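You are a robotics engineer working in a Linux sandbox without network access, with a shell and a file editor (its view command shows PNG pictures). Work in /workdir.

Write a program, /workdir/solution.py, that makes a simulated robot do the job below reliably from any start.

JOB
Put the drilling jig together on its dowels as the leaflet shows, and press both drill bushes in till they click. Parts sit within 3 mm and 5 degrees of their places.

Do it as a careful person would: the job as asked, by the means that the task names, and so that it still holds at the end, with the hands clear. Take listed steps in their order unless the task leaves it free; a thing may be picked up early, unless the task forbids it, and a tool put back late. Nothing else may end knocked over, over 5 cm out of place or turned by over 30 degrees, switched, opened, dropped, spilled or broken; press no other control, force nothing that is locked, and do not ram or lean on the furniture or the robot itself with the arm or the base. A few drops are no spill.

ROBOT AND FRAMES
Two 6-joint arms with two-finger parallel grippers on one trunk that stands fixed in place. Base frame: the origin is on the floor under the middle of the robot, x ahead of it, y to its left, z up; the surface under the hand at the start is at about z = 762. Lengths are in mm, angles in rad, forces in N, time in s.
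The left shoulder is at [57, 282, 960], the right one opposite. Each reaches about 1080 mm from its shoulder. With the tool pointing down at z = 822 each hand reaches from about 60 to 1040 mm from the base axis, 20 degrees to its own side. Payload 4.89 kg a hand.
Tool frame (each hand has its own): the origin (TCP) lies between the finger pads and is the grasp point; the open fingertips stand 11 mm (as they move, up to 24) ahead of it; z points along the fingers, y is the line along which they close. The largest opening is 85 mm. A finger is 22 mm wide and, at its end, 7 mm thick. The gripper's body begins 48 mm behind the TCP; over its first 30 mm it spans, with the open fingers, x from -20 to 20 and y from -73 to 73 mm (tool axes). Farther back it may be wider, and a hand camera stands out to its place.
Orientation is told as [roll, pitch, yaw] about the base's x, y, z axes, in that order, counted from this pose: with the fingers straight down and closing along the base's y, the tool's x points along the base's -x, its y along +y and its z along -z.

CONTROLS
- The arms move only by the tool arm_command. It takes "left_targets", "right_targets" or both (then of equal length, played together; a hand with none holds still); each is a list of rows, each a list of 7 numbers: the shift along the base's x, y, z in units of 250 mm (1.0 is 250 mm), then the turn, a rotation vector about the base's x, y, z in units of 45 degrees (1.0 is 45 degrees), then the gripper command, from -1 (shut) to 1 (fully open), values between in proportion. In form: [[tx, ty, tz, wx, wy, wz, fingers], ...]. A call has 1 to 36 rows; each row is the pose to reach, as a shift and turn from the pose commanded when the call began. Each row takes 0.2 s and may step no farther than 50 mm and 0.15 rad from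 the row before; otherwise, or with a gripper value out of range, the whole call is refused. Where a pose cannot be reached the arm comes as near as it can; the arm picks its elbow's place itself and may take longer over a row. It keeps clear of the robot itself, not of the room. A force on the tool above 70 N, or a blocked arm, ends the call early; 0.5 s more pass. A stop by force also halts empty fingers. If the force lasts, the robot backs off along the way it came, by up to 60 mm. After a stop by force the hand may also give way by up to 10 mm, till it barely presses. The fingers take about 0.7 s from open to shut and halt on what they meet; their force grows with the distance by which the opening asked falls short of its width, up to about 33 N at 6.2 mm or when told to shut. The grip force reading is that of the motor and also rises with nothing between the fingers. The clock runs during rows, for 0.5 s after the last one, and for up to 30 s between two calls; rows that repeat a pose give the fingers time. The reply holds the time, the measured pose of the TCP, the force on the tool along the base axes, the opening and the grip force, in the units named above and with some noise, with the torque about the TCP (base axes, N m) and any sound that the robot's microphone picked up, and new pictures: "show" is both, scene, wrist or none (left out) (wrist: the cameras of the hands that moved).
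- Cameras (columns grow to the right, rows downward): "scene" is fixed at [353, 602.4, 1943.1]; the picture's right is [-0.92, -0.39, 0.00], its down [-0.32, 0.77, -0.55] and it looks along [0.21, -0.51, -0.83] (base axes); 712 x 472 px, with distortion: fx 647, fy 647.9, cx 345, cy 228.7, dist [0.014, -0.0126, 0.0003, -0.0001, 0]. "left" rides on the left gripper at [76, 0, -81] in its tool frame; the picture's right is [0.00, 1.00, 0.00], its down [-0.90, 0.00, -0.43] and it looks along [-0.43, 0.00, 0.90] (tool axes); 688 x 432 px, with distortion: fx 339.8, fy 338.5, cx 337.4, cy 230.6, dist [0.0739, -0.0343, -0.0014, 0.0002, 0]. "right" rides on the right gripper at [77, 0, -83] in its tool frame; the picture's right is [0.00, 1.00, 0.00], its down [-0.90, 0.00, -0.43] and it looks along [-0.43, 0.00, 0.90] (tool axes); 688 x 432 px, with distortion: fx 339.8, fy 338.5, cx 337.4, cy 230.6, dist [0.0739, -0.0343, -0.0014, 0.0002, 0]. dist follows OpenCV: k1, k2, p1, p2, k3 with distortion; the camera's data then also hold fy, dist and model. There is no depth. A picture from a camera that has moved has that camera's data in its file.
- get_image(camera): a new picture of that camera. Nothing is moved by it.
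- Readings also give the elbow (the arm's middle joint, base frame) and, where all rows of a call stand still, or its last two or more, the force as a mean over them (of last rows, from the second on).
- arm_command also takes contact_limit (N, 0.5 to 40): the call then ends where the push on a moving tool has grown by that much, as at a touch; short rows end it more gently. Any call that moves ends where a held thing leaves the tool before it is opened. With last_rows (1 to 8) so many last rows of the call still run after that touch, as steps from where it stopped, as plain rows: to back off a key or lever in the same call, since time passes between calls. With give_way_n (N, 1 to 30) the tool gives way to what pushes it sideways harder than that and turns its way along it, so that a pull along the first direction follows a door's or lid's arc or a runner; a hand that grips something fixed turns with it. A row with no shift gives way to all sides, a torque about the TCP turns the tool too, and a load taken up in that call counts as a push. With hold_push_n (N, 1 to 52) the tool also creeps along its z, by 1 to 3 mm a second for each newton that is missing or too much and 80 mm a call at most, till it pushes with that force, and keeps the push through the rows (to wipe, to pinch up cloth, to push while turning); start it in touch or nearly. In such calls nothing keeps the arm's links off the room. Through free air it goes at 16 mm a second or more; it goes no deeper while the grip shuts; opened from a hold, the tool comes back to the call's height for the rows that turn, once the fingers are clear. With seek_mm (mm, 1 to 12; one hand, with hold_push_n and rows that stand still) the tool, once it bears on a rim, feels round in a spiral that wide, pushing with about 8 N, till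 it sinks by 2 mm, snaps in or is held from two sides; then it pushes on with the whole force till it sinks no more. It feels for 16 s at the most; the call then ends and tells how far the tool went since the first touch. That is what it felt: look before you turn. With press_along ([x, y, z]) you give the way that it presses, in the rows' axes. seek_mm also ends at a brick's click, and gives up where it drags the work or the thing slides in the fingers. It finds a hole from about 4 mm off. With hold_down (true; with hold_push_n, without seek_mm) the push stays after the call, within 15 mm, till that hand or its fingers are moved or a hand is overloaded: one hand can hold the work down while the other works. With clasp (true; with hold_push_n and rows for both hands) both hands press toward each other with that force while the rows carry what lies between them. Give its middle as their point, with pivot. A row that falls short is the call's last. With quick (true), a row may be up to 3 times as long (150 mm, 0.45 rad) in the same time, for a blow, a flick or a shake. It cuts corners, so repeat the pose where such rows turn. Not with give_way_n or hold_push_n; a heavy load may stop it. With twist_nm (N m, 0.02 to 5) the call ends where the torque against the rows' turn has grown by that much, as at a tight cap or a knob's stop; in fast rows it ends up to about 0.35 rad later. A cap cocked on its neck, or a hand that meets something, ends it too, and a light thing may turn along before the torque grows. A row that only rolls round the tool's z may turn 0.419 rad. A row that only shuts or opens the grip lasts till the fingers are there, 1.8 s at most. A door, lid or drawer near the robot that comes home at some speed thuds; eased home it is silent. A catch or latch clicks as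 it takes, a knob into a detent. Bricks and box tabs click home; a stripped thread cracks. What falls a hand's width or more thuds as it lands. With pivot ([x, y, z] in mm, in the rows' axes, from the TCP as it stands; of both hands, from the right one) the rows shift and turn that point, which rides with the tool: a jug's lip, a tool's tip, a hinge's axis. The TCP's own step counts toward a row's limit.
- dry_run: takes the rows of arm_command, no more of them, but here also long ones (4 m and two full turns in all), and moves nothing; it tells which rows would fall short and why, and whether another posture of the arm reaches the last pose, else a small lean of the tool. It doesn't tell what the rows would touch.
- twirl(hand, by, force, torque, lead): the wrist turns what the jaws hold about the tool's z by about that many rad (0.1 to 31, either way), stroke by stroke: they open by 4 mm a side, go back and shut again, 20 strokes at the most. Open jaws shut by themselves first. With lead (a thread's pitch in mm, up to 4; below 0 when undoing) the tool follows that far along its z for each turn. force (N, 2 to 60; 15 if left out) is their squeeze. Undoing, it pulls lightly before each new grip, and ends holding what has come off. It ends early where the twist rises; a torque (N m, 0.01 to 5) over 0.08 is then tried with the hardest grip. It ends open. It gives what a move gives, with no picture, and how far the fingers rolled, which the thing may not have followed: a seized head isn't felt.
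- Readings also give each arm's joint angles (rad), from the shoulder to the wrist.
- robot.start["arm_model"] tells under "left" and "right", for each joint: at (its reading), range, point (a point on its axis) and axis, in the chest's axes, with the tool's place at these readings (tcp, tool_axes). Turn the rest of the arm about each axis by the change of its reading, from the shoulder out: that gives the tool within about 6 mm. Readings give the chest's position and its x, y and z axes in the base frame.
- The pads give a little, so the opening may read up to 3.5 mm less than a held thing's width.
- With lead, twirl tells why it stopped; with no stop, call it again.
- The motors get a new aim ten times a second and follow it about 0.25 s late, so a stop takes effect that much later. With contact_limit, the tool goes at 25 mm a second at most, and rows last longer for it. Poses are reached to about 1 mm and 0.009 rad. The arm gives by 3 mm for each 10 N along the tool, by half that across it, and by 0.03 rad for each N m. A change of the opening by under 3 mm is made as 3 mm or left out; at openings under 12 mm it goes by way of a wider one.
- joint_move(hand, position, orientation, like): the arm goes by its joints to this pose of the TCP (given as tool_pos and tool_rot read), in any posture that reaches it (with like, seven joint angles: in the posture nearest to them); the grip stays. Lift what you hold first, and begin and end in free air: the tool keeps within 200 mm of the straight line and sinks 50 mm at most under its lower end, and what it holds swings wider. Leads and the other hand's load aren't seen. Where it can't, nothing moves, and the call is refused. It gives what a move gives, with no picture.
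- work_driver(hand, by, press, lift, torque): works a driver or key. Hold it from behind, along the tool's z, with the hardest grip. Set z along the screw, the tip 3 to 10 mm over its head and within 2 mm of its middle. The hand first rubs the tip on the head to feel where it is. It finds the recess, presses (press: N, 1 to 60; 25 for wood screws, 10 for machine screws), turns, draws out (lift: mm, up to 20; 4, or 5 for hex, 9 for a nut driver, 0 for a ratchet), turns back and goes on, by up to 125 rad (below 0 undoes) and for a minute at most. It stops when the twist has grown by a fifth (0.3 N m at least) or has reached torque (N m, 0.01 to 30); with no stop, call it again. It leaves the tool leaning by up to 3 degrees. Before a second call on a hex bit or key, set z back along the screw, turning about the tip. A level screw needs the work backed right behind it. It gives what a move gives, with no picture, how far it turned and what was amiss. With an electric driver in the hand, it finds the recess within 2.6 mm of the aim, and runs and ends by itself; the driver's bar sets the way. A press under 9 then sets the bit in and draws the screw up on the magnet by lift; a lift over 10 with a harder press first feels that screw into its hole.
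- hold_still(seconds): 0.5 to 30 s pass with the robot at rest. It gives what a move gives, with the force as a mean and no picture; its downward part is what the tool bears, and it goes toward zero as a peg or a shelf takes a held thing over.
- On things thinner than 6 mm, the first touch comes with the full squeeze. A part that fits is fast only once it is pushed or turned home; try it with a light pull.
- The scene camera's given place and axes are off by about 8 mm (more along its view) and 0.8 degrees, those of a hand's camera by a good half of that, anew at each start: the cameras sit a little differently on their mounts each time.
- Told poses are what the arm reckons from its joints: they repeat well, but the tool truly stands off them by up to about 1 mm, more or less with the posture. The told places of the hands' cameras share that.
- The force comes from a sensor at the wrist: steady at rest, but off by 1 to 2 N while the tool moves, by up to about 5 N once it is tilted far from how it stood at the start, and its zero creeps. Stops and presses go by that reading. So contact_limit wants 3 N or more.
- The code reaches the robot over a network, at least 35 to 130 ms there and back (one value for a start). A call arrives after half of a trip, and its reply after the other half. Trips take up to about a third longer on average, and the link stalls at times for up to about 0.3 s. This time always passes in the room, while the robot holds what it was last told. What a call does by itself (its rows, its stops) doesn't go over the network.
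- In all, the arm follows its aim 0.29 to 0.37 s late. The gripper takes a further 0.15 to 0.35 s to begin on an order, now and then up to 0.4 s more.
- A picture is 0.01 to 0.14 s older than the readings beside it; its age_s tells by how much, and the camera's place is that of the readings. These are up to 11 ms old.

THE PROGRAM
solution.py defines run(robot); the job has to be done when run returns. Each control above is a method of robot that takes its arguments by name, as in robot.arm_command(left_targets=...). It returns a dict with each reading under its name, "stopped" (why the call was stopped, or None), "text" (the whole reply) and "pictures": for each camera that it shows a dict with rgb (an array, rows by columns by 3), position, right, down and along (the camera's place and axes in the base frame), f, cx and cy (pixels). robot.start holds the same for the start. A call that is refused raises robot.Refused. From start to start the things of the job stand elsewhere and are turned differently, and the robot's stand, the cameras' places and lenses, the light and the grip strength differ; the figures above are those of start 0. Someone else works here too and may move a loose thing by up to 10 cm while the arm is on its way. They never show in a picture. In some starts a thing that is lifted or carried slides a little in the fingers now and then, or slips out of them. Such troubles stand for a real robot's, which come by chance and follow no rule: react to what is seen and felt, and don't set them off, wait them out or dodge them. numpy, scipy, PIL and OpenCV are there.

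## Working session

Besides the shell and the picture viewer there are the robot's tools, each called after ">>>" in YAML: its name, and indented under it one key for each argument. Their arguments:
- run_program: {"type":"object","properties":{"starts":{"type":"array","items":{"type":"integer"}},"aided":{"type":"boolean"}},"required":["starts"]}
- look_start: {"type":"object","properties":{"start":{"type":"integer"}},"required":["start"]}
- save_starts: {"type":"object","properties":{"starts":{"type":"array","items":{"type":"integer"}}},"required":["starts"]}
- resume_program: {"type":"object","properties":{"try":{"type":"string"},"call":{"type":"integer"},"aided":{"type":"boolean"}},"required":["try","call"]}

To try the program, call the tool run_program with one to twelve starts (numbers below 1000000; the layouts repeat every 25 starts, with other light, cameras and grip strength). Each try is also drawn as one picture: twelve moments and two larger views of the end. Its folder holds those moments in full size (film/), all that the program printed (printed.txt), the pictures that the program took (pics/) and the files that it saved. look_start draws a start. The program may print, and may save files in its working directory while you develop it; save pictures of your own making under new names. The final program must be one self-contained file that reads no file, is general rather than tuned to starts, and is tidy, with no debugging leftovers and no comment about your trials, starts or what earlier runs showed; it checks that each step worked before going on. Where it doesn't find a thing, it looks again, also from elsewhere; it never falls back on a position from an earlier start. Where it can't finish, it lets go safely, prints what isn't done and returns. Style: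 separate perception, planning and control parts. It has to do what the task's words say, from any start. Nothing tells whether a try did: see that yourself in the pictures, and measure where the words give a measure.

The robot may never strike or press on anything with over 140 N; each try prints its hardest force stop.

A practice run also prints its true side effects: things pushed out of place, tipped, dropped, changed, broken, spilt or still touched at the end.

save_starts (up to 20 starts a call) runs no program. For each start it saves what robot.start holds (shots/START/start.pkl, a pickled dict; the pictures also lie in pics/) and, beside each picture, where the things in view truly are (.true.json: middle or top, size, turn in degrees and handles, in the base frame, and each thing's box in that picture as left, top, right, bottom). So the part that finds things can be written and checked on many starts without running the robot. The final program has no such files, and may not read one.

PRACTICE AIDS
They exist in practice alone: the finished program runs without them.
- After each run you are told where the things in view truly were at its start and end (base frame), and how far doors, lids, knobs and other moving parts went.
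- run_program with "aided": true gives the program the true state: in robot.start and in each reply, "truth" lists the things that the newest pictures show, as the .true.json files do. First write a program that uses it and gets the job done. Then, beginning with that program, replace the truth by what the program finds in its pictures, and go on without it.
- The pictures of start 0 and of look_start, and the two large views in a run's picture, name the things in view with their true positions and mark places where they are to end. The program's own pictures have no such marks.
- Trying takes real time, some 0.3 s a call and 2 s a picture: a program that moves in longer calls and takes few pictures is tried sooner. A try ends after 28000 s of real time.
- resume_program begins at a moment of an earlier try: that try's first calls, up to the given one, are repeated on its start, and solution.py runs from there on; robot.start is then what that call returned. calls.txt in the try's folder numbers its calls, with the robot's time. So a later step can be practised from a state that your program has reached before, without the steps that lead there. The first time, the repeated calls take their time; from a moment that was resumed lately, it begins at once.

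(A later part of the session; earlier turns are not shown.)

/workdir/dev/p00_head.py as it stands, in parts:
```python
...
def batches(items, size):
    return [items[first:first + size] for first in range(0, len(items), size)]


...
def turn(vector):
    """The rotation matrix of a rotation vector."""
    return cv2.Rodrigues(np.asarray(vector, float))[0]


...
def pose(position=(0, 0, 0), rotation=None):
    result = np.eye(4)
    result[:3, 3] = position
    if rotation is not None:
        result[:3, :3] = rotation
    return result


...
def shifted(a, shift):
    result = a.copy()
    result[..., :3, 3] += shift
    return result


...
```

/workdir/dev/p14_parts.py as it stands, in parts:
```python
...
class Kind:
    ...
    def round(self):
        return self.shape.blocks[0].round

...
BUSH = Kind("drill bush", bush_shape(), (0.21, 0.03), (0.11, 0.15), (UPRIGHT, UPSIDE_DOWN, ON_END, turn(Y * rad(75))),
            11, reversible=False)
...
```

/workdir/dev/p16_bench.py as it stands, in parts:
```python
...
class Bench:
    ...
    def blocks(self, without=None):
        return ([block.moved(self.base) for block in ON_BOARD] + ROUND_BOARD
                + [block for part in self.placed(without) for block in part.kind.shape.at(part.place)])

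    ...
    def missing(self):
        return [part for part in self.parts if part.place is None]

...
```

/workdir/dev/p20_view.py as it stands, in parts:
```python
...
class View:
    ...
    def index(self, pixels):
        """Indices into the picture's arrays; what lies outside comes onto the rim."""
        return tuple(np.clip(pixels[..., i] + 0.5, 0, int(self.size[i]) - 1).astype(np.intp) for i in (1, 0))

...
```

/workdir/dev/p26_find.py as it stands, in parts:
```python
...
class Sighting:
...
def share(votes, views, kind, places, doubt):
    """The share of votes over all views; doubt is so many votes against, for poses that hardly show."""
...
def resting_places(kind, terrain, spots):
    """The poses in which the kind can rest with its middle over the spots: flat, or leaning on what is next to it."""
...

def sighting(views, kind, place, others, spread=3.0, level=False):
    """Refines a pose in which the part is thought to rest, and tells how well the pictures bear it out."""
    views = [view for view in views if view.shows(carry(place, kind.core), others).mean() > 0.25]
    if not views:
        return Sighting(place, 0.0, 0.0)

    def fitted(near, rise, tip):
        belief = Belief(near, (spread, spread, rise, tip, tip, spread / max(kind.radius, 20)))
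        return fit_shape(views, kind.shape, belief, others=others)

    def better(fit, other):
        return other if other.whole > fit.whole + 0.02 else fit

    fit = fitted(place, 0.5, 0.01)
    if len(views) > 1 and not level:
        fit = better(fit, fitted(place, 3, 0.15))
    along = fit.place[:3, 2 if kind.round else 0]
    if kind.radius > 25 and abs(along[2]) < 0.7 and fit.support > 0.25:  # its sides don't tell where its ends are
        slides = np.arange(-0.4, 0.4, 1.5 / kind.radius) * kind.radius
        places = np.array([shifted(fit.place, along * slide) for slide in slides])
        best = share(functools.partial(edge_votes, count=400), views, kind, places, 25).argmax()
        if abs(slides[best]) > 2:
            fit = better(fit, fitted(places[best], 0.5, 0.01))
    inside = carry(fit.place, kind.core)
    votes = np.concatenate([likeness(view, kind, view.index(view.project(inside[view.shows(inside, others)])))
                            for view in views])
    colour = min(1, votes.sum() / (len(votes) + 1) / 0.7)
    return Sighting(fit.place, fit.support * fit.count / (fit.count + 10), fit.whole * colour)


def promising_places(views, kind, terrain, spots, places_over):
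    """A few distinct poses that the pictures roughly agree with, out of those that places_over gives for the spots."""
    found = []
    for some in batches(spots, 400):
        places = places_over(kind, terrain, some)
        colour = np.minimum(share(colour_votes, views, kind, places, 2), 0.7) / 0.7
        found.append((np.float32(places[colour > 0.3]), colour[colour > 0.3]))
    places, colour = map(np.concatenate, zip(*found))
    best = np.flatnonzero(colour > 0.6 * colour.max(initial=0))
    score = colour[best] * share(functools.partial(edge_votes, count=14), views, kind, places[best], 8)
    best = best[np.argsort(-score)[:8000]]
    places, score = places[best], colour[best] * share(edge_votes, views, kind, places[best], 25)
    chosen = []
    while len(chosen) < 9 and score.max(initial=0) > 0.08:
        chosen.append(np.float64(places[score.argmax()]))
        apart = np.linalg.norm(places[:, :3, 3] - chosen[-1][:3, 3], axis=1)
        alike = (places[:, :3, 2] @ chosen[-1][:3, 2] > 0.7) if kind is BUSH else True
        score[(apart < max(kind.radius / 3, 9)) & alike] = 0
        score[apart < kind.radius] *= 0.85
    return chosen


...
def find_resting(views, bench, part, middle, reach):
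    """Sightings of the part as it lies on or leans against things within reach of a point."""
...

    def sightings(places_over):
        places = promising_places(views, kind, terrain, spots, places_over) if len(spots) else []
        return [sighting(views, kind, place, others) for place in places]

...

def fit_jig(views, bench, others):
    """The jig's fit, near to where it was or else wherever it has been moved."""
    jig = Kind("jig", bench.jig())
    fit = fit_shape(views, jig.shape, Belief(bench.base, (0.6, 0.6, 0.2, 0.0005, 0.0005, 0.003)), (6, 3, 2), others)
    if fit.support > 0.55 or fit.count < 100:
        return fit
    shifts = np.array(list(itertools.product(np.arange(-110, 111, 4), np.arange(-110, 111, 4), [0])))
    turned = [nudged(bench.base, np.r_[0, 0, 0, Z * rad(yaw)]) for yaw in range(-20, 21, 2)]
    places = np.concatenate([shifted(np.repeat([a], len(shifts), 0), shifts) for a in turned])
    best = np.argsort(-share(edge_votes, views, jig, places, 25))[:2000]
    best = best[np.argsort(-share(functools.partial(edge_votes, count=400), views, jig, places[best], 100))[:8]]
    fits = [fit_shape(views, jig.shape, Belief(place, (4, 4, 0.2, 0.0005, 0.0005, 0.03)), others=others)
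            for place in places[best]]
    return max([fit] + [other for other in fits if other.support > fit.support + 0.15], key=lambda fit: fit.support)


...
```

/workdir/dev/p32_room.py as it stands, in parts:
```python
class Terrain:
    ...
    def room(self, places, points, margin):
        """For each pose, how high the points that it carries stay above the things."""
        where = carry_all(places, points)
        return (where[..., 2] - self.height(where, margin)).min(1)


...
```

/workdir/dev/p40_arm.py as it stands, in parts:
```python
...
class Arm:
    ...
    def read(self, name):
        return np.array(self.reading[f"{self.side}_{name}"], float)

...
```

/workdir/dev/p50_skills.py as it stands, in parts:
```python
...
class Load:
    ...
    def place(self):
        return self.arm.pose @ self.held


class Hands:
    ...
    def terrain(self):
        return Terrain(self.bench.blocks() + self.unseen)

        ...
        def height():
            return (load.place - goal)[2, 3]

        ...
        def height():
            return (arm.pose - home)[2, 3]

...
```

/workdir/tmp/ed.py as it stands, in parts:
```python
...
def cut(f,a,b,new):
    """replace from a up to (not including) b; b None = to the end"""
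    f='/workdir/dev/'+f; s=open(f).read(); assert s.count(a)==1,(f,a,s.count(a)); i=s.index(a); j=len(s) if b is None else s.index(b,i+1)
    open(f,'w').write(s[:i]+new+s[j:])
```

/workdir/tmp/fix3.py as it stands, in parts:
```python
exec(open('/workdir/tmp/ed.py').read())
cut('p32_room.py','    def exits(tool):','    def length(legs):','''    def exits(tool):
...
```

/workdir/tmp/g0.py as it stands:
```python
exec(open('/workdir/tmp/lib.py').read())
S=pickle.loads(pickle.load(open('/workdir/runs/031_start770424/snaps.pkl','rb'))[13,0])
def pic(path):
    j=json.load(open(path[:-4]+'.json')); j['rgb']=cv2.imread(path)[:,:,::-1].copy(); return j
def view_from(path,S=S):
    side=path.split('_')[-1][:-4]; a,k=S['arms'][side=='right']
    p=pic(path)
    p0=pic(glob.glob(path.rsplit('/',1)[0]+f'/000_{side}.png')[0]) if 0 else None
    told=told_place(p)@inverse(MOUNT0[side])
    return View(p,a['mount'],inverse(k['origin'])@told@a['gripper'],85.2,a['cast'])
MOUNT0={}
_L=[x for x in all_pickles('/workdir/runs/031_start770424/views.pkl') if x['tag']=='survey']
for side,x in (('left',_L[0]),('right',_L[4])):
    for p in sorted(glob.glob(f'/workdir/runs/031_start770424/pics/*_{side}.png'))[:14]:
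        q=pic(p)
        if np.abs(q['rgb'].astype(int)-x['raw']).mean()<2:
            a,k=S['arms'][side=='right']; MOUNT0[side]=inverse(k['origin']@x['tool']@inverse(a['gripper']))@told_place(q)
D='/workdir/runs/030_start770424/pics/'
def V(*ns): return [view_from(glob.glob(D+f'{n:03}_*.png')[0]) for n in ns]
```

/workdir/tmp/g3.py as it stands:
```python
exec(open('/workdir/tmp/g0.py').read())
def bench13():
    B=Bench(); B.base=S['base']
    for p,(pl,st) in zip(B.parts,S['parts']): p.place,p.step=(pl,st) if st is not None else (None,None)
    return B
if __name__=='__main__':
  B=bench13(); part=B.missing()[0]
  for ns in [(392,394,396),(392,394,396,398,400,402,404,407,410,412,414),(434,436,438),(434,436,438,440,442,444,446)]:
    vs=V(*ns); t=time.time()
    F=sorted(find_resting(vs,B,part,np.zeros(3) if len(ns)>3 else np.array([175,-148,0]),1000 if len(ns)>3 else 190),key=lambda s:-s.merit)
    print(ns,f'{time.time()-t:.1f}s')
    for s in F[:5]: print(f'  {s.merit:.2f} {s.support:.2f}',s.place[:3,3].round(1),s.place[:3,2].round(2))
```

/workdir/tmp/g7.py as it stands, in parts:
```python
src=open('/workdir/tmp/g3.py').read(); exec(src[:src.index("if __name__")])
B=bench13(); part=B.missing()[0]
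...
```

```bash
cd /workdir; cat dev/p12_kit.py dev/p14_parts.py dev/p16_bench.py
```

```text
# ======================================================================================
# The kit and the gripper
# ======================================================================================
# The jig's frame lies in the middle of the base's top face, y along it toward the end stop.

BASE_SIZE = (110.0, 290.0, 24.0)
BOARD_LEVEL, BENCH_LEVEL = -24.0, -36.0
BENCH_HEIGHT = 762.0  # above the floor
HOLES = np.array([[32.5, -90, 0], [32.5, 70, 0], [32.5, 124, 0], [-32.5, 10, 0], [-32.5, 70, 0], [-32.5, 124, 0]])
POCKETS = np.array([[0, -85.0, 0], [0, 70.0, 0]])
BASE = Shape(
    [box((0, 0, -12), BASE_SIZE)],
    np.vstack([round_edge(hole, 10.1, 1, HOLLOW) for hole in HOLES]
              + [rectangle_edges(pocket, (34.8, 60.8), HOLLOW, 5) for pocket in POCKETS]
              + [rectangle_edges((0, 0, 0), BASE_SIZE[:2], OUTLINE, 8)]))

DOWEL_SLOTS = np.array([[x, y, 6.0] for y in (196, 238, 280) for x in (-55, 0)])  # the middles of parts in the racks
BUSH_SLOTS = np.array([[-70, y, -11.0] for y in (-215, -275)])

# What the board carries: itself, the base, the dowel rack, the bush rack and the corner brackets.
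ON_BOARD = [box_between((-115, -310, BENCH_LEVEL), (185, 310, BOARD_LEVEL)), *BASE.blocks,
            box_between((-70, 181, BOARD_LEVEL), (15, 295, -4)),
            box_between((-88, -295, BOARD_LEVEL), (-52, -195, -10)),
            *(box_between((x * inner, y * near, BOARD_LEVEL), (x * 69, y * 159, -14))
              for x in (1, -1) for y in (1, -1) for inner, near in ((55, 117), (27, 145)))]
# What stands round it: the leaflet, the switch box, the stand of drill bits and the wall.
ROUND_BOARD = [Block(pose((281, 0, 97), turn(Y * rad(15))), np.array([40, 212, 150])),
               box_between((238, 248, BENCH_LEVEL), (330, 535, 85)),
               box_between((105, 385, BENCH_LEVEL), (165, 535, 95)),
               box_between((375, -700, BENCH_LEVEL), (450, 700, 900))]
SEARCHED = np.array([[-380.0, -520.0], [300.0, 520.0]])  # the corners of the area in which parts are looked for

OPEN, SHUT = 85.0, 0.0
PAD_LENGTH, PAD_WIDTH, PAD_THICKNESS, TIP_RADIUS = 37.5, 22.0, 7.3, 5.0
# The palm, the gripper's body with the wrist, the box on its back and the camera, in the tool's frame.
HAND_BODY = [box_between((-20, -38, -90), (20, 38, -48)), cylinder((0, 0, -160), 80, 160),
             box_between((-58, -20, -132), (-38, 20, -84)),
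             Block(pose((82, 0, -94), turn(-Y * rad(25.5))), np.full(3, 14.0))]


def tip_ahead(gap):
    """How far the fingertips stand ahead of the TCP; they swing forward as they close."""
    return np.sqrt(57.5**2 - (gap / 2 - 5.7) ** 2) - 33.0


def finger_blocks(gap):
    """Both fingers in the tool's frame: the two pads, the two plates behind them, then the links."""
    tip, fingers = tip_ahead(gap), []
    for side in (1, -1):
        def across(y):
            return side * (gap / 2 + y)

        blocks = [box_between((-11, across(0), tip - PAD_LENGTH), (11, across(PAD_THICKNESS), tip)),
                  box_between((-8, across(7), tip - 36), (8, across(14), tip - 5)),
                  box_between((-14, across(2), tip - 52), (14, across(20), tip - 31))]
        for root, end, width in (((0, side * 13, -77), (0, across(7.5), tip - 44.5), 39),
                                 ((0, side * (56 + gap / 11), -66 - gap / 4), (0, across(25.5), tip - 51), 30)):
            way = np.subtract(end, root)
            place = pose(np.add(end, root) / 2, frame(way, X))
            blocks.append(Block(place, np.array([width / 2, 6.5, np.linalg.norm(way) / 2 + 6])))
        fingers.append(blocks)
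    return [block for pair in zip(*fingers) for block in pair]


def finger_edges(gap):
    """The edges of the finger pads that the hand's own camera sees sharply."""
    tip, half, rows = tip_ahead(gap), PAD_WIDTH / 2, []
    corner = TIP_RADIUS * (1 - np.sqrt(0.5))
    for side in (1, -1):
        inner, outer = side * gap / 2, side * (gap / 2 + PAD_THICKNESS)
        ends = [((half - corner, inner, tip - corner), (half - corner, outer, tip - corner)),
                ((half, inner + side, tip - PAD_LENGTH), (half, outer, tip - PAD_LENGTH))]
        if gap > 30:
            ends += [((-half, inner, tip - PAD_LENGTH), (-half, inner, tip - TIP_RADIUS)),
                     ((-half + TIP_RADIUS, inner, tip), (half - TIP_RADIUS, inner, tip))]
        rows += [straight_edge(np.array(a), np.array(b), (X, X), OUTLINE, 1.5) for a, b in ends]
    return np.vstack(rows)


def drilled(size, holes, spacing):
    """A box with holes (x, y, diameter) through it along its z."""
    rims = [round_edge(np.array([x, y, face * size[2] / 2]), diameter, face, HOLLOW)
            for x, y, diameter in holes for face in (1, -1)]
    return Shape([box((0, 0, 0), size)], np.vstack([box_edges(size, spacing)] + rims))


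def bar_shape(length, hole):
    return drilled((length, 26, 30), [(hole, 0, 10.4), (-hole, 0, 10.4)], 3 + length / 80)


def bridge_shape():
    shape = drilled((91, 58, 12), [(32.5, 0, 10.4), (-32.5, 0, 10.4), (0, 16, 16), (0, -16, 16)], 3.5)
    off_corner = (np.abs(shape.edges[:, 0]) < 41) | (np.abs(shape.edges[:, 1]) < 24.5)
    return Shape(shape.blocks, shape.edges[off_corner])


def dowel_shape():
    rims = [round_edge(Z * height * face, diameter, face, OUTLINE, 14)
            for face in (1, -1) for height, diameter in ((28.3, 10), (30, 7))]
    for rim, normal in zip(rims, itertools.cycle((slice(6, 9), slice(9, 12)))):
        rim[:, normal] = unit(rim[:, 6:9] + rim[:, 9:12])  # both rims border on the chamfer
    return Shape([cylinder((0, 0, 0), 10, 60)], np.vstack(rims))


def bush_shape():
    rims = [round_edge(Z * 10.5, 20.9, 1, OUTLINE, 28), round_edge(Z * 0.7, 21.6, -1, OUTLINE, 24),
            round_edge(Z * -10.2, 15.2, -1, OUTLINE, 24)]
    bores = [round_edge(Z * 10.0 * face, 10, face, HOLLOW, 14) for face in (1, -1)]
    return Shape([cylinder((0, 0, 5.5), 22, 10), cylinder((0, 0, -5), 16, 11)], np.vstack(rims + bores))


@dataclass(eq=False)
class Kind:
    """A kind of part. Its frame lies in its middle, with z up as it sits in the jig and x along it."""

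    name: str
    shape: Shape
    colour: tuple = ()    # log(red / green) and log(blue / green), less those of the board
    variance: tuple = ()  # how far that colour may be off, in the same terms
    rests: tuple = ()     # the turns that bring it into each way that it can lie on a flat top
    depth: float = 0.0    # how far it sinks from its first touch with the jig till it is home
    reversible: bool = True

    @property
    def round(self):
        return self.shape.blocks[0].round

    def skin(self):
        return np.vstack([block.skin(6) for block in self.shape.blocks])

    def core(self):
        """A few points spread through its inside."""
        corners = np.array([[1, 1, 1], [1, -1, -1], [-1, 1, -1], [-1, -1, 1], [0.4, -1, 1], [-0.4, 1, 1], [0, 0, -1]])
        return np.vstack([carry(block.place, corners * block.half * (0.55 if self.round else 0.75))
                          for block in self.shape.blocks])

    def radius(self):
        return np.linalg.norm(self.skin, axis=1).max()

    def symmetries(self):
        """The turns that leave it the same."""
        spins = np.linspace(0, 2 * np.pi, 24 if self.round else 2, endpoint=False)
        flips = (0, np.pi) if self.reversible else (0,)
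        return np.array([pose(rotation=turn(X * flip) @ turn(Z * spin)) for flip in flips for spin in spins])


UPRIGHT, UPSIDE_DOWN, ON_SIDE, ON_END = np.eye(3), turn(Y * np.pi), turn(X * np.pi / 2), turn(Y * np.pi / 2)
BOX_RESTS = (UPRIGHT, ON_SIDE, ON_END)
PAD = Kind("backing pad", drilled((60, 34, 20), [], 3), (0.45, -0.29), (0.05, 0.09), BOX_RESTS, 8)
DOWEL = Kind("dowel", dowel_shape(), (0.42, -0.32), (0.1, 0.16), (UPRIGHT, ON_END), 16)
FENCE = Kind("long fence", bar_shape(240, 80), (0.64, -0.47), (0.07, 0.2), BOX_RESTS, 44)
GUIDE = Kind("short guide", bar_shape(140, 30), (-0.3, 0.67), (0.3, 0.2), BOX_RESTS, 44)
STOP = Kind("end stop", bar_shape(91, 32.5), (0.39, -1.6), (0.1, 0.55), BOX_RESTS, 44)
BRIDGE = Kind("bush bridge", bridge_shape(), (1.45, -0.35), (0.4, 0.35), BOX_RESTS, 14)
BUSH = Kind("drill bush", bush_shape(), (0.21, 0.03), (0.11, 0.15), (UPRIGHT, UPSIDE_DOWN, ON_END, turn(Y * rad(75))),
            11, reversible=False)
DRILLED = [FENCE, GUIDE, STOP, BRIDGE]  # the kinds that go onto dowels
PARTS = [*DRILLED, PAD, PAD, BUSH, BUSH, *[DOWEL] * 6]

# The leaflet's steps, in its order: the kind of part and its place in the jig's frame.
LENGTHWISE = turn(Z * np.pi / 2)
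STEPS = [*((PAD, pose(pocket + 2 * Z, LENGTHWISE)) for pocket in POCKETS),
         *((DOWEL, pose(hole + 14 * Z)) for hole in HOLES),
         (FENCE, pose((32.5, -10, 15), LENGTHWISE)), (GUIDE, pose((-32.5, 40, 15), LENGTHWISE)),
         (STOP, pose((0, 124, 15))), (BRIDGE, pose((0, 70, 36))),
         (BUSH, pose((0, 86, 41.5))), (BUSH, pose((0, 54, 41.5)))]


def nearest_equal(kind, place, near):
    """Of the poses that put a part of the kind into the same place, the one that is turned least from another."""
    equal = place @ kind.symmetries
    return equal[(equal[:, :3, :3] * near[:3, :3]).sum((1, 2)).argmax()]


@dataclass(eq=False)
class Part:
    kind: Kind
    place: np.ndarray = None  # None while it isn't known, or a hand holds it
    step: int = None          # the step of the leaflet in which it was put into the jig


class Bench:
    """What is known of the things on the bench, in the work frame: the jig's frame as it was first found."""

    def __init__(self):
        self.base = np.eye(4)
        self.parts = [Part(kind) for kind in PARTS]
        self.failed = []  # for each failed grasp: the part's middle, the tool's pose, and whether nothing was there

    def placed(self, without=None):
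        return [part for part in self.parts if part is not without and part.place is not None]

    def blocks(self, without=None):
        return ([block.moved(self.base) for block in ON_BOARD] + ROUND_BOARD
                + [block for part in self.placed(without) for block in part.kind.shape.at(part.place)])

    def edge_points(self, without=None):
        """Points along the edges of the known things."""
        floors = [rectangle_edges(pocket - 8 * Z, (34.8, 60.8), HOLLOW, 3) for pocket in POCKETS]
        slots = [round_edge(slot * (1, 1, 0) - 4 * Z, 12, 1, HOLLOW) for slot in DOWEL_SLOTS]
        return np.vstack([carry(self.base, edges[:, :3]) for edges in (BASE.edges, *floors, *slots)]
                         + [carry(part.place, part.kind.shape.edges[:, :3]) for part in self.placed(without)]
                         + [block.skin(3) if block.round else carry(block.place, box_edges(2 * block.half, 3)[:, :3])
                            for block in self.blocks(without)])

    def terrain(self, without=None):
        return Terrain(self.blocks(without))

    def goal(self, step):
        return self.base @ STEPS[step][1]

    def loose(self, kind=None):
        """The parts, or those of one kind, that aren't in the jig yet."""
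        return [part for part in self.parts if part.step is None and kind in (None, part.kind)]

    def known(self, kind=None):
        """Those of the loose parts whose place is known."""
        return [part for part in self.loose(kind) if part.place is not None]

    def missing(self):
        return [part for part in self.parts if part.place is None]

    def failures_at(self, place):
        return sum(np.linalg.norm(middle - place[:3, 3]) < 8 for middle, _, _ in self.failed)

    def proved_empty(self, place):
        """Whether the fingers have closed on nothing at a place, and more than once."""
        return sum(empty and np.linalg.norm(middle - place[:3, 3]) < 8 for middle, _, empty in self.failed) > 1

    def open_steps(self):
        return sorted(set(range(len(STEPS))) - {part.step for part in self.parts})

    def jig(self):
        """The shape of the base with all that has been put onto it."""
        shape = BASE
        for part in self.parts:
            if part.step is not None:
                shape = shape.joined(part.kind.shape, inverse(self.base) @ part.place)
        return shape

    def entry(self, step):
        """The goal of a step, moved to where the dowels' tops or the bridge's holes that take the part truly are."""
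        kind, goal = STEPS[step][0], self.goal(step)
        fitted = [(part, self.goal(part.step)) for part in self.parts if part.step is not None]
        for part, due in fitted:
            if kind is BUSH and part.kind is BRIDGE:
                return nearest_equal(BRIDGE, part.place, due) @ inverse(due) @ goal
        tops = np.array([[carry(place, 30 * Z) for place in (nearest_equal(DOWEL, part.place, due), due)]
                         for part, due in fitted
                         if part.kind is DOWEL and kind.shape.at(goal)[0].distance(due[:3, 3] + 18 * Z) < 3])
        return steered(goal, tops[:, 1], tops[:, 0]) if len(tops) == 2 else goal

    def free_slots(self, kind):
        """The poses in which a part of the kind can stand in a rack."""
        slots = [self.base @ pose(slot) for slot in {DOWEL: DOWEL_SLOTS, BUSH: BUSH_SLOTS}.get(kind, [])]
        return [slot for slot in slots if self.has_room(kind, slot)]

    def next_seats(self, kind):
        """The poses in which a part of the kind can stand at the next step's place, be it home or not."""
        return [shifted(self.goal(step), Z * rise) for step in self.open_steps()[:1] if STEPS[step][0] is kind
                for rise in np.arange(0, kind.depth, 3)]

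    def has_room(self, kind, place):
        """Whether a part could be there without being inside another loose one, or one of its kind."""
        inside = carry(place, kind.core)
        return all(block.distance(inside).min() > 0
                   for other in self.placed() for block in other.kind.shape.at(other.place)
                   if other.step is None or other.kind is kind)

    def seated(self, step):
        """The part that stands in a step's place and only needs to be pressed home; None if there's none."""
        kind, goal = STEPS[step][0], self.goal(step)
        for part in self.known(kind):
            off = offset(nearest_equal(kind, goal, part.place), part.place)
            if kind is DOWEL:  # it may lean in its hole
                off[:2] -= np.cross(off[3:], Z)[:2] * (off[2] + 14)
            if np.hypot(*off[:2]) < 3.5 and abs(off[2]) < kind.depth - 1 and np.linalg.norm(off[3:]) < rad(16):
                return part
        return None

    def move_base(self, base):
        """Takes a new pose of the base; what lies on the board has gone along with it."""
        change = base @ inverse(self.base)
        for part in self.placed():
            if ON_BOARD[0].moved(self.base).distance(part.place[:3, 3] * (1, 1, 0) + BOARD_LEVEL * Z) < 1:
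                part.place = change @ part.place
        self.base = base
```

```bash
cd /workdir/tmp; cat > g8.py <<'E'
src=open('/workdir/tmp/g3.py').read(); exec(src[:src.index("if __name__")])
B=bench13(); part=B.missing()[0]
def make(scale,offs):
    def wedged_places(kind, terrain, spots):
        spots = spots[terrain.height(spots, kind.radius) > spots[:, 2] + 3]
        turns = np.array([pose(rotation=turn(Z * yaw) @ turn(Y * tilt)) for tilt in np.arange(1, 8) * np.pi / 8
                          for yaw in np.linspace(0, 2 * np.pi, int(16 * np.sin(tilt)), endpoint=False)])
        places = shifted(np.tile(turns, (len(spots), 1, 1)), spots.repeat(len(turns), 0))
        rises = -terrain.room(places, scale * kind.skin, 0)
        ok=rises<1.5*kind.radius
        return np.concatenate([shifted(places, (rises[:, None]+o) * Z)[ok] for o in offs])
    return wedged_places
sets=[(392,394,396),(434,436,438),(392,394,396,398,400,402,404,407,410,412,414),(434,436,438,440,442,444,446)]
VS=[V(*ns) for ns in sets]
for scale,offs in [(1,[0]),(1,[0,-2]),(1,[1,-1,-3])]:
  wedged_places=make(scale,offs)
  print('==',scale,offs)
  for ns,vs in zip(sets,VS):
    t=time.time()
    F=sorted(find_resting(vs,B,part,np.zeros(3) if len(ns)>3 else np.array([175,-148,0]),1000 if len(ns)>3 else 190),key=lambda s:-s.merit)
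    print(len(ns),f'{time.time()-t:.1f}s')
    for s in F[:3]: print(f'  {s.merit:.2f} {s.support:.2f}',s.place[:3,3].round(1),s.place[:3,2].round(2))
E
python g8.py
```

```text
== 1 [0]
3 2.7s
  0.57 0.63 [ 198.8 -191.2  -22.9] [-0.58 -0.01 -0.82]
  0.44 0.41 [ 200.5 -192.3  -27.5] [-0.92  0.26  0.28]
  0.41 0.40 [ 197.2 -189.3  -25.5] [-0.26 -0.93  0.26]
3 2.6s
  0.55 0.62 [ 198.3 -190.7  -21.8] [-0.57 -0.02 -0.82]
  0.49 0.46 [ 199.1 -191.9  -28.4] [-0.29 -0.9   0.32]
  0.41 0.39 [ 198.8 -192.   -25.8] [-0.87  0.33  0.37]
11 6.4s
  0.32 0.31 [196.4 117.6 -24.5] [0.84 0.01 0.55]
  0.32 0.31 [197.  136.2 -25.5] [0.83 0.01 0.56]
  0.29 0.29 [ 200.  -189.6  -25.5] [-0.9  -0.35  0.26]
7 5.3s
  0.50 0.57 [ 198.2 -190.8  -22. ] [-0.57 -0.02 -0.82]
  0.45 0.42 [ 196.8 -190.   -25.4] [-0.3  -0.92  0.26]
  0.40 0.38 [ 198.8 -191.2  -24.1] [-0.88  0.39  0.29]
== 1 [0, -2]
3 2.3s
  0.44 0.41 [ 200.5 -192.3  -27.5] [-0.92  0.26  0.28]
  0.41 0.40 [ 197.2 -189.3  -25.5] [-0.26 -0.93  0.26]
  0.29 0.35 [ 195.6 -182.8  -19.3] [-0.33 -0.94  0.11]
3 2.6s
  0.55 0.62 [ 198.3 -190.7  -21.8] [-0.57 -0.02 -0.82]
  0.49 0.46 [ 199.1 -191.9  -28.4] [-0.29 -0.9   0.32]
  0.41 0.39 [ 198.8 -192.   -25.8] [-0.87  0.33  0.37]
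11 6.2s
  0.32 0.31 [196.4 117.6 -24.5] [0.84 0.01 0.55]
  0.32 0.31 [197.  136.2 -25.5] [0.83 0.01 0.56]
  0.29 0.29 [ 200.  -189.6  -25.5] [-0.9  -0.35  0.26]
7 5.2s
  0.45 0.42 [ 196.8 -190.   -25.4] [-0.3  -0.92  0.26]
  0.40 0.38 [ 198.8 -191.2  -24.1] [-0.88  0.39  0.29]
  0.39 0.44 [ 195.2 -189.3  -24.2] [-0.27 -0.89  0.37]
== 1 [1, -1, -3]
3 2.4s
  0.44 0.41 [ 200.5 -192.3  -27.5] [-0.92  0.26  0.28]
  0.41 0.40 [ 197.2 -189.3  -25.5] [-0.26 -0.93  0.26]
  0.36 0.41 [ 196.7 -189.6  -24.7] [-0.24 -0.89  0.39]
3 2.6s
  0.55 0.62 [ 198.3 -190.7  -21.7] [-0.56 -0.02 -0.83]
  0.49 0.46 [ 199.1 -191.9  -28.4] [-0.29 -0.9   0.32]
  0.41 0.39 [ 198.8 -192.   -25.8] [-0.87  0.33  0.37]
11 5.7s
  0.32 0.31 [196.4 117.6 -24.5] [0.84 0.01 0.55]
  0.32 0.31 [197.  136.2 -25.5] [0.83 0.01 0.56]
  0.29 0.29 [ 200.  -189.6  -25.5] [-0.9  -0.35  0.26]
7 4.6s
  0.45 0.42 [ 196.8 -190.   -25.4] [-0.3  -0.92  0.26]
  0.40 0.38 [ 198.8 -191.2  -24.1] [-0.88  0.39  0.29]
  0.35 0.40 [ 194.9 -188.4  -22.9] [-0.28 -0.9   0.34]
```

```bash
cd /workdir; cat > tmp/e.py <<'E'
exec(open('/workdir/tmp/ed.py').read())
cut('p26_find.py','def wedged_places','def sighting(','''def slanted_places(kind, terrain, middle):
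    """Poses near a point in which a round part may be wedged between things, at any slant."""
    turns = np.array([pose(middle, turn(Z * yaw) @ turn(Y * tilt)) for tilt in np.arange(1, 10) * np.pi / 10
                      for yaw in np.linspace(0, 2 * np.pi, int(20 * np.sin(tilt)), endpoint=False)])
    shifts = np.array(list(itertools.product(np.arange(-6, 7, 1.5), repeat=3)))
    places = shifted(np.tile(turns, (len(shifts), 1, 1)), shifts.repeat(len(turns), 0))
    return places[np.abs(terrain.room(places, kind.skin, 0) + 2) < 5]


''')
cut('p26_find.py','def promising_places','        colour = np.minimum','''def promising_places(views, kind, candidates):
    """A few distinct poses that the pictures roughly agree with, out of batches of candidates."""
    found = []
    for places in candidates:
''')
cut('p26_find.py','    def sightings(places_over):','def fit_jig','''    def sightings(candidates):
        return [sighting(views, kind, place, others) for place in promising_places(views, kind, candidates)]

    found = sightings(resting_places(kind, terrain, some) for some in batches(spots, 400)) if len(spots) else []
    best = max(found, key=lambda seen: seen.merit, default=None)
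    if kind is BUSH and best and 0.2 < best.merit < 0.6:
        found += [Sighting(seen.place, seen.support, seen.merit - 0.06)
                  for seen in sightings([slanted_places(kind, terrain, best.place[:3, 3])])]
    return found


''')
E
python tmp/e.py; cat tmp/ed.py; sed -n 125,215p dev/p26_find.py; cd tmp; python g3.py
```

```text
def sub(f,a,b):
    f='/workdir/dev/'+f; s=open(f).read(); assert s.count(a)==1,(f,a,s.count(a)); open(f,'w').write(s.replace(a,b))
def cut(f,a,b,new):
    """replace from a up to (not including) b; b None = to the end"""
    f='/workdir/dev/'+f; s=open(f).read(); assert s.count(a)==1,(f,a,s.count(a)); i=s.index(a); j=len(s) if b is None else s.index(b,i+1)
    open(f,'w').write(s[:i]+new+s[j:])
        places.append(found[(angle < 1) & (foot > -4)])
    return np.concatenate(places)


def slanted_places(kind, terrain, middle):
    """Poses near a point in which a round part may be wedged between things, at any slant."""
    turns = np.array([pose(middle, turn(Z * yaw) @ turn(Y * tilt)) for tilt in np.arange(1, 10) * np.pi / 10
                      for yaw in np.linspace(0, 2 * np.pi, int(20 * np.sin(tilt)), endpoint=False)])
    shifts = np.array(list(itertools.product(np.arange(-6, 7, 1.5), repeat=3)))
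    places = shifted(np.tile(turns, (len(shifts), 1, 1)), shifts.repeat(len(turns), 0))
    return places[np.abs(terrain.room(places, kind.skin, 0) + 2) < 5]


def sighting(views, kind, place, others, spread=3.0, level=False):
    """Refines a pose in which the part is thought to rest, and tells how well the pictures bear it out."""
    views = [view for view in views if view.shows(carry(place, kind.core), others).mean() > 0.25]
    if not views:
        return Sighting(place, 0.0, 0.0)

    def fitted(near, rise, tip):
        belief = Belief(near, (spread, spread, rise, tip, tip, spread / max(kind.radius, 20)))
        return fit_shape(views, kind.shape, belief, others=others)

    def better(fit, other):
        return other if other.whole > fit.whole + 0.02 else fit

    fit = fitted(place, 0.5, 0.01)
    if len(views) > 1 and not level:
        fit = better(fit, fitted(place, 3, 0.15))
    along = fit.place[:3, 2 if kind.round else 0]
    if kind.radius > 25 and abs(along[2]) < 0.7 and fit.support > 0.25:  # its sides don't tell where its ends are
        slides = np.arange(-0.4, 0.4, 1.5 / kind.radius) * kind.radius
        places = np.array([shifted(fit.place, along * slide) for slide in slides])
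        best = share(functools.partial(edge_votes, count=400), views, kind, places, 25).argmax()
        if abs(slides[best]) > 2:
            fit = better(fit, fitted(places[best], 0.5, 0.01))
    inside = carry(fit.place, kind.core)
    votes = np.concatenate([likeness(view, kind, view.index(view.project(inside[view.shows(inside, others)])))
                            for view in views])
    colour = min(1, votes.sum() / (len(votes) + 1) / 0.7)
    return Sighting(fit.place, fit.support * fit.count / (fit.count + 10), fit.whole * colour)


def promising_places(views, kind, candidates):
    """A few distinct poses that the pictures roughly agree with, out of batches of candidates."""
    found = []
    for places in candidates:
        colour = np.minimum(share(colour_votes, views, kind, places, 2), 0.7) / 0.7
        found.append((np.float32(places[colour > 0.3]), colour[colour > 0.3]))
    places, colour = map(np.concatenate, zip(*found))
    best = np.flatnonzero(colour > 0.6 * colour.max(initial=0))
    score = colour[best] * share(functools.partial(edge_votes, count=14), views, kind, places[best], 8)
    best = best[np.argsort(-score)[:8000]]
    places, score = places[best], colour[best] * share(edge_votes, views, kind, places[best], 25)
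    chosen = []
    while len(chosen) < 9 and score.max(initial=0) > 0.08:
        chosen.append(np.float64(places[score.argmax()]))
        apart = np.linalg.norm(places[:, :3, 3] - chosen[-1][:3, 3], axis=1)
        alike = (places[:, :3, 2] @ chosen[-1][:3, 2] > 0.7) if kind is BUSH else True
        score[(apart < max(kind.radius / 3, 9)) & alike] = 0
        score[apart < kind.radius] *= 0.85
    return chosen


def find_seated(views, bench, part):
    """Sightings of the part in the racks and in the jig. A rack sets its place, so there its edges count for more."""
    others = bench.blocks(part)
    racked = [sighting(views, part.kind, slot, others, 1.0, level=True) for slot in bench.free_slots(part.kind)]
    return ([Sighting(seen.place, seen.support, (seen.support + seen.merit) / 2) for seen in racked]
            + [sighting(views, part.kind, seat, others, 1.5) for seat in bench.next_seats(part.kind)])


def find_resting(views, bench, part, middle, reach):
    """Sightings of the part as it lies on or leans against things within reach of a point."""
    kind, terrain, others = part.kind, bench.terrain(part), bench.blocks(part)
    spots = likely_spots(views, kind, terrain, bench.edge_points(part), middle, reach)

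    def sightings(candidates):
        return [sighting(views, kind, place, others) for place in promising_places(views, kind, candidates)]

    found = sightings(resting_places(kind, terrain, some) for some in batches(spots, 400)) if len(spots) else []
    best = max(found, key=lambda seen: seen.merit, default=None)
    if kind is BUSH and best and 0.2 < best.merit < 0.6:
        found += [Sighting(seen.place, seen.support, seen.merit - 0.06)
                  for seen in sightings([slanted_places(kind, terrain, best.place[:3, 3])])]
    return found


def fit_jig(views, bench, others):
    """The jig's fit, near to where it was or else wherever it has been moved."""
    jig = Kind("jig", bench.jig())
(392, 394, 396) 2.3s
  0.53 0.58 [ 198.  -191.2  -21.9] [-0.52  0.03 -0.86]
  0.44 0.41 [ 200.5 -192.3  -27.5] [-0.92  0.26  0.28]
  0.41 0.40 [ 197.2 -189.3  -25.5] [-0.26 -0.93  0.26]
  0.40 0.45 [ 196.7 -190.5  -26.1] [-0.17 -0.93  0.31]
  0.33 0.38 [ 195.4 -188.9  -22.8] [ 0.12 -0.52 -0.85]
(392, 394, 396, 398, 400, 402, 404, 407, 410, 412, 414) 6.4s
  0.32 0.31 [196.4 117.6 -24.5] [0.84 0.01 0.55]
  0.32 0.31 [197.  136.2 -25.5] [0.83 0.01 0.56]
  0.30 0.35 [197.2 117.9 -23. ] [-0.81 -0.01 -0.58]
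  0.29 0.29 [ 200.  -189.6  -25.5] [-0.9  -0.35  0.26]
  0.28 0.29 [197.3 153.4 -25.8] [ 0.84 -0.    0.55]
(434, 436, 438) 2.5s
  0.49 0.46 [ 199.1 -191.9  -28.4] [-0.29 -0.9   0.32]
  0.48 0.51 [ 196.7 -189.7  -22.3] [-0.79  0.18 -0.59]
  0.44 0.46 [ 194.6 -198.5  -22.4] [-0.95 -0.03 -0.31]
  0.41 0.39 [ 198.8 -192.   -25.8] [-0.87  0.33  0.37]
  0.38 0.45 [ 196.  -192.1  -28. ] [-0.33  0.29  0.9 ]
(434, 436, 438, 440, 442, 444, 446) 4.8s
  0.45 0.42 [ 196.8 -190.   -25.4] [-0.3  -0.92  0.26]
  0.45 0.47 [ 193.2 -197.   -19.3] [-0.9  -0.07 -0.43]
  0.42 0.47 [ 194.7 -190.8  -24.6] [ 0.5   0.85 -0.17]
  0.41 0.46 [ 195.5 -195.3  -23.2] [0.88 0.14 0.46]
  0.40 0.38 [ 198.8 -191.2  -24.1] [-0.88  0.39  0.29]
```

```bash
cd /workdir/tmp; cat > g8.py <<'E'
src=open('/workdir/tmp/g3.py').read(); exec(src[:src.index("if __name__")])
B=bench13(); part=B.missing()[0]
sets=[(392,394,396),(434,436,438),(392,394,396,398,400,402,404,407,410,412,414),(434,436,438,440,442,444,446)]
VS=[V(*ns) for ns in sets]
mids=[(200.5,-192.3,-27.5),(199.1,-191.9,-28.4),(200,-189.6,-25.5),(196.8,-190,-25.4)]
terrain,others=B.terrain(part),B.blocks(part); kind=BUSH
for views,mid in zip(VS,mids):
    t=time.time()
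    turns = np.array([pose(mid, turn(Z * yaw) @ turn(Y * tilt)) for tilt in np.arange(1, 8) * np.pi / 8
                      for yaw in np.linspace(0, 2 * np.pi, int(16 * np.sin(tilt)), endpoint=False)])
    shifts = np.array(list(itertools.product(np.arange(-4.5, 5, 1.5), repeat=2)))
    out=[]
    for T in turns:
        places=shifted(np.repeat([T],len(shifts),0),np.c_[shifts,0*shifts[:,0]])
        places=shifted(places,-terrain.room(places,kind.skin,0)[:,None]*Z)
        sc=share(edge_votes,views,kind,places,25)*share(colour_votes,views,kind,places,2)
        out.append((sc.max(),places[sc.argmax()]))
    out.sort(key=lambda o:-o[0]); t1=time.time()
    F=[(sighting(views,kind,p,others),i,s) for i,(s,p) in enumerate(out)]
    F.sort(key=lambda f:-f[0].merit)
    print(len(views),len(turns),f'{t1-t:.1f} {time.time()-t1:.1f}s')
    for s,i,sc in F[:7]: print(f'  {s.merit:.2f} {s.support:.2f} rank {i} {sc:.2f}',s.place[:3,3].round(1),s.place[:3,2].round(2))
E
python g8.py
```

```text
3 78 0.3 5.1s
  0.69 0.67 rank 10 0.20 [ 198.7 -191.4  -23.4] [-0.67  0.05 -0.74]
  0.68 0.66 rank 19 0.19 [ 198.8 -191.3  -23.3] [-0.65  0.   -0.76]
  0.62 0.61 rank 0 0.27 [ 198.5 -191.3  -22.5] [-0.57  0.01 -0.82]
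  0.49 0.46 rank 20 0.19 [ 198.1 -188.2  -22.7] [ 0.52 -0.06  0.85]
  0.42 0.39 rank 17 0.19 [ 195.6 -187.4  -16.9] [ 0.19  0.94 -0.29]
  0.41 0.39 rank 1 0.26 [ 194.9 -188.6  -21.8] [-0.2  -0.9   0.38]
  0.41 0.39 rank 7 0.21 [ 197.  -191.1  -21.7] [-0.41 -0.91 -0.01]
3 78 0.3 5.1s
  0.75 0.72 rank 7 0.24 [ 198.4 -190.9  -22.5] [-0.69  0.03 -0.73]
  0.69 0.68 rank 29 0.21 [ 198.3 -190.8  -22. ] [-0.66  0.01 -0.75]
  0.63 0.62 rank 0 0.28 [ 198.3 -190.7  -21.8] [-0.57 -0.02 -0.82]
  0.56 0.56 rank 17 0.22 [ 197.  -190.8  -23.5] [-0.85  0.03 -0.53]
  0.45 0.44 rank 26 0.21 [ 195.8 -191.4  -23.2] [ 0.38  0.92 -0.07]
  0.44 0.42 rank 1 0.26 [ 195.8 -190.5  -24.2] [-0.15 -0.98  0.1 ]
  0.43 0.40 rank 2 0.25 [ 194.4 -187.   -19.9] [-0.24 -0.89  0.38]
11 78 0.9 10.6s
  0.56 0.56 rank 12 0.28 [ 195.8 -189.6  -18.6] [-0.62  0.07 -0.78]
  0.56 0.56 rank 3 0.30 [ 195.9 -189.6  -18.5] [-0.6   0.05 -0.8 ]
  0.50 0.50 rank 20 0.26 [ 195.6 -188.7  -18.5] [-0.7  -0.11 -0.71]
  0.43 0.42 rank 29 0.24 [ 193.8 -189.3  -20.9] [-0.15 -0.69  0.71]
  0.42 0.42 rank 2 0.31 [ 195.1 -188.6  -20. ] [-0.33 -0.86  0.38]
  0.42 0.42 rank 22 0.26 [ 195.2 -187.5  -22.1] [-0.43 -0.54  0.72]
  0.41 0.42 rank 17 0.27 [ 195.1 -186.6  -18. ] [ 0.53 -0.1   0.84]
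7 78 0.7 8.4s
  0.64 0.63 rank 66 0.21 [ 198.5 -191.   -22.5] [-0.66  0.02 -0.75]
  0.58 0.57 rank 8 0.28 [ 198.2 -190.8  -22.1] [-0.57 -0.01 -0.82]
  0.54 0.54 rank 22 0.26 [ 195.7 -189.1  -20.4] [-0.72  0.12 -0.68]
  0.49 0.50 rank 36 0.25 [ 195.3 -192.4  -21.4] [ 0.75 -0.06  0.66]
  0.48 0.50 rank 27 0.25 [ 197.9 -191.8  -26. ] [-0.84  0.   -0.54]
  0.47 0.46 rank 0 0.30 [ 193.1 -189.4  -21.8] [ 0.52  0.83 -0.21]
  0.47 0.47 rank 4 0.29 [ 196.  -189.7  -20.5] [-0.48 -0.87  0.12]
```

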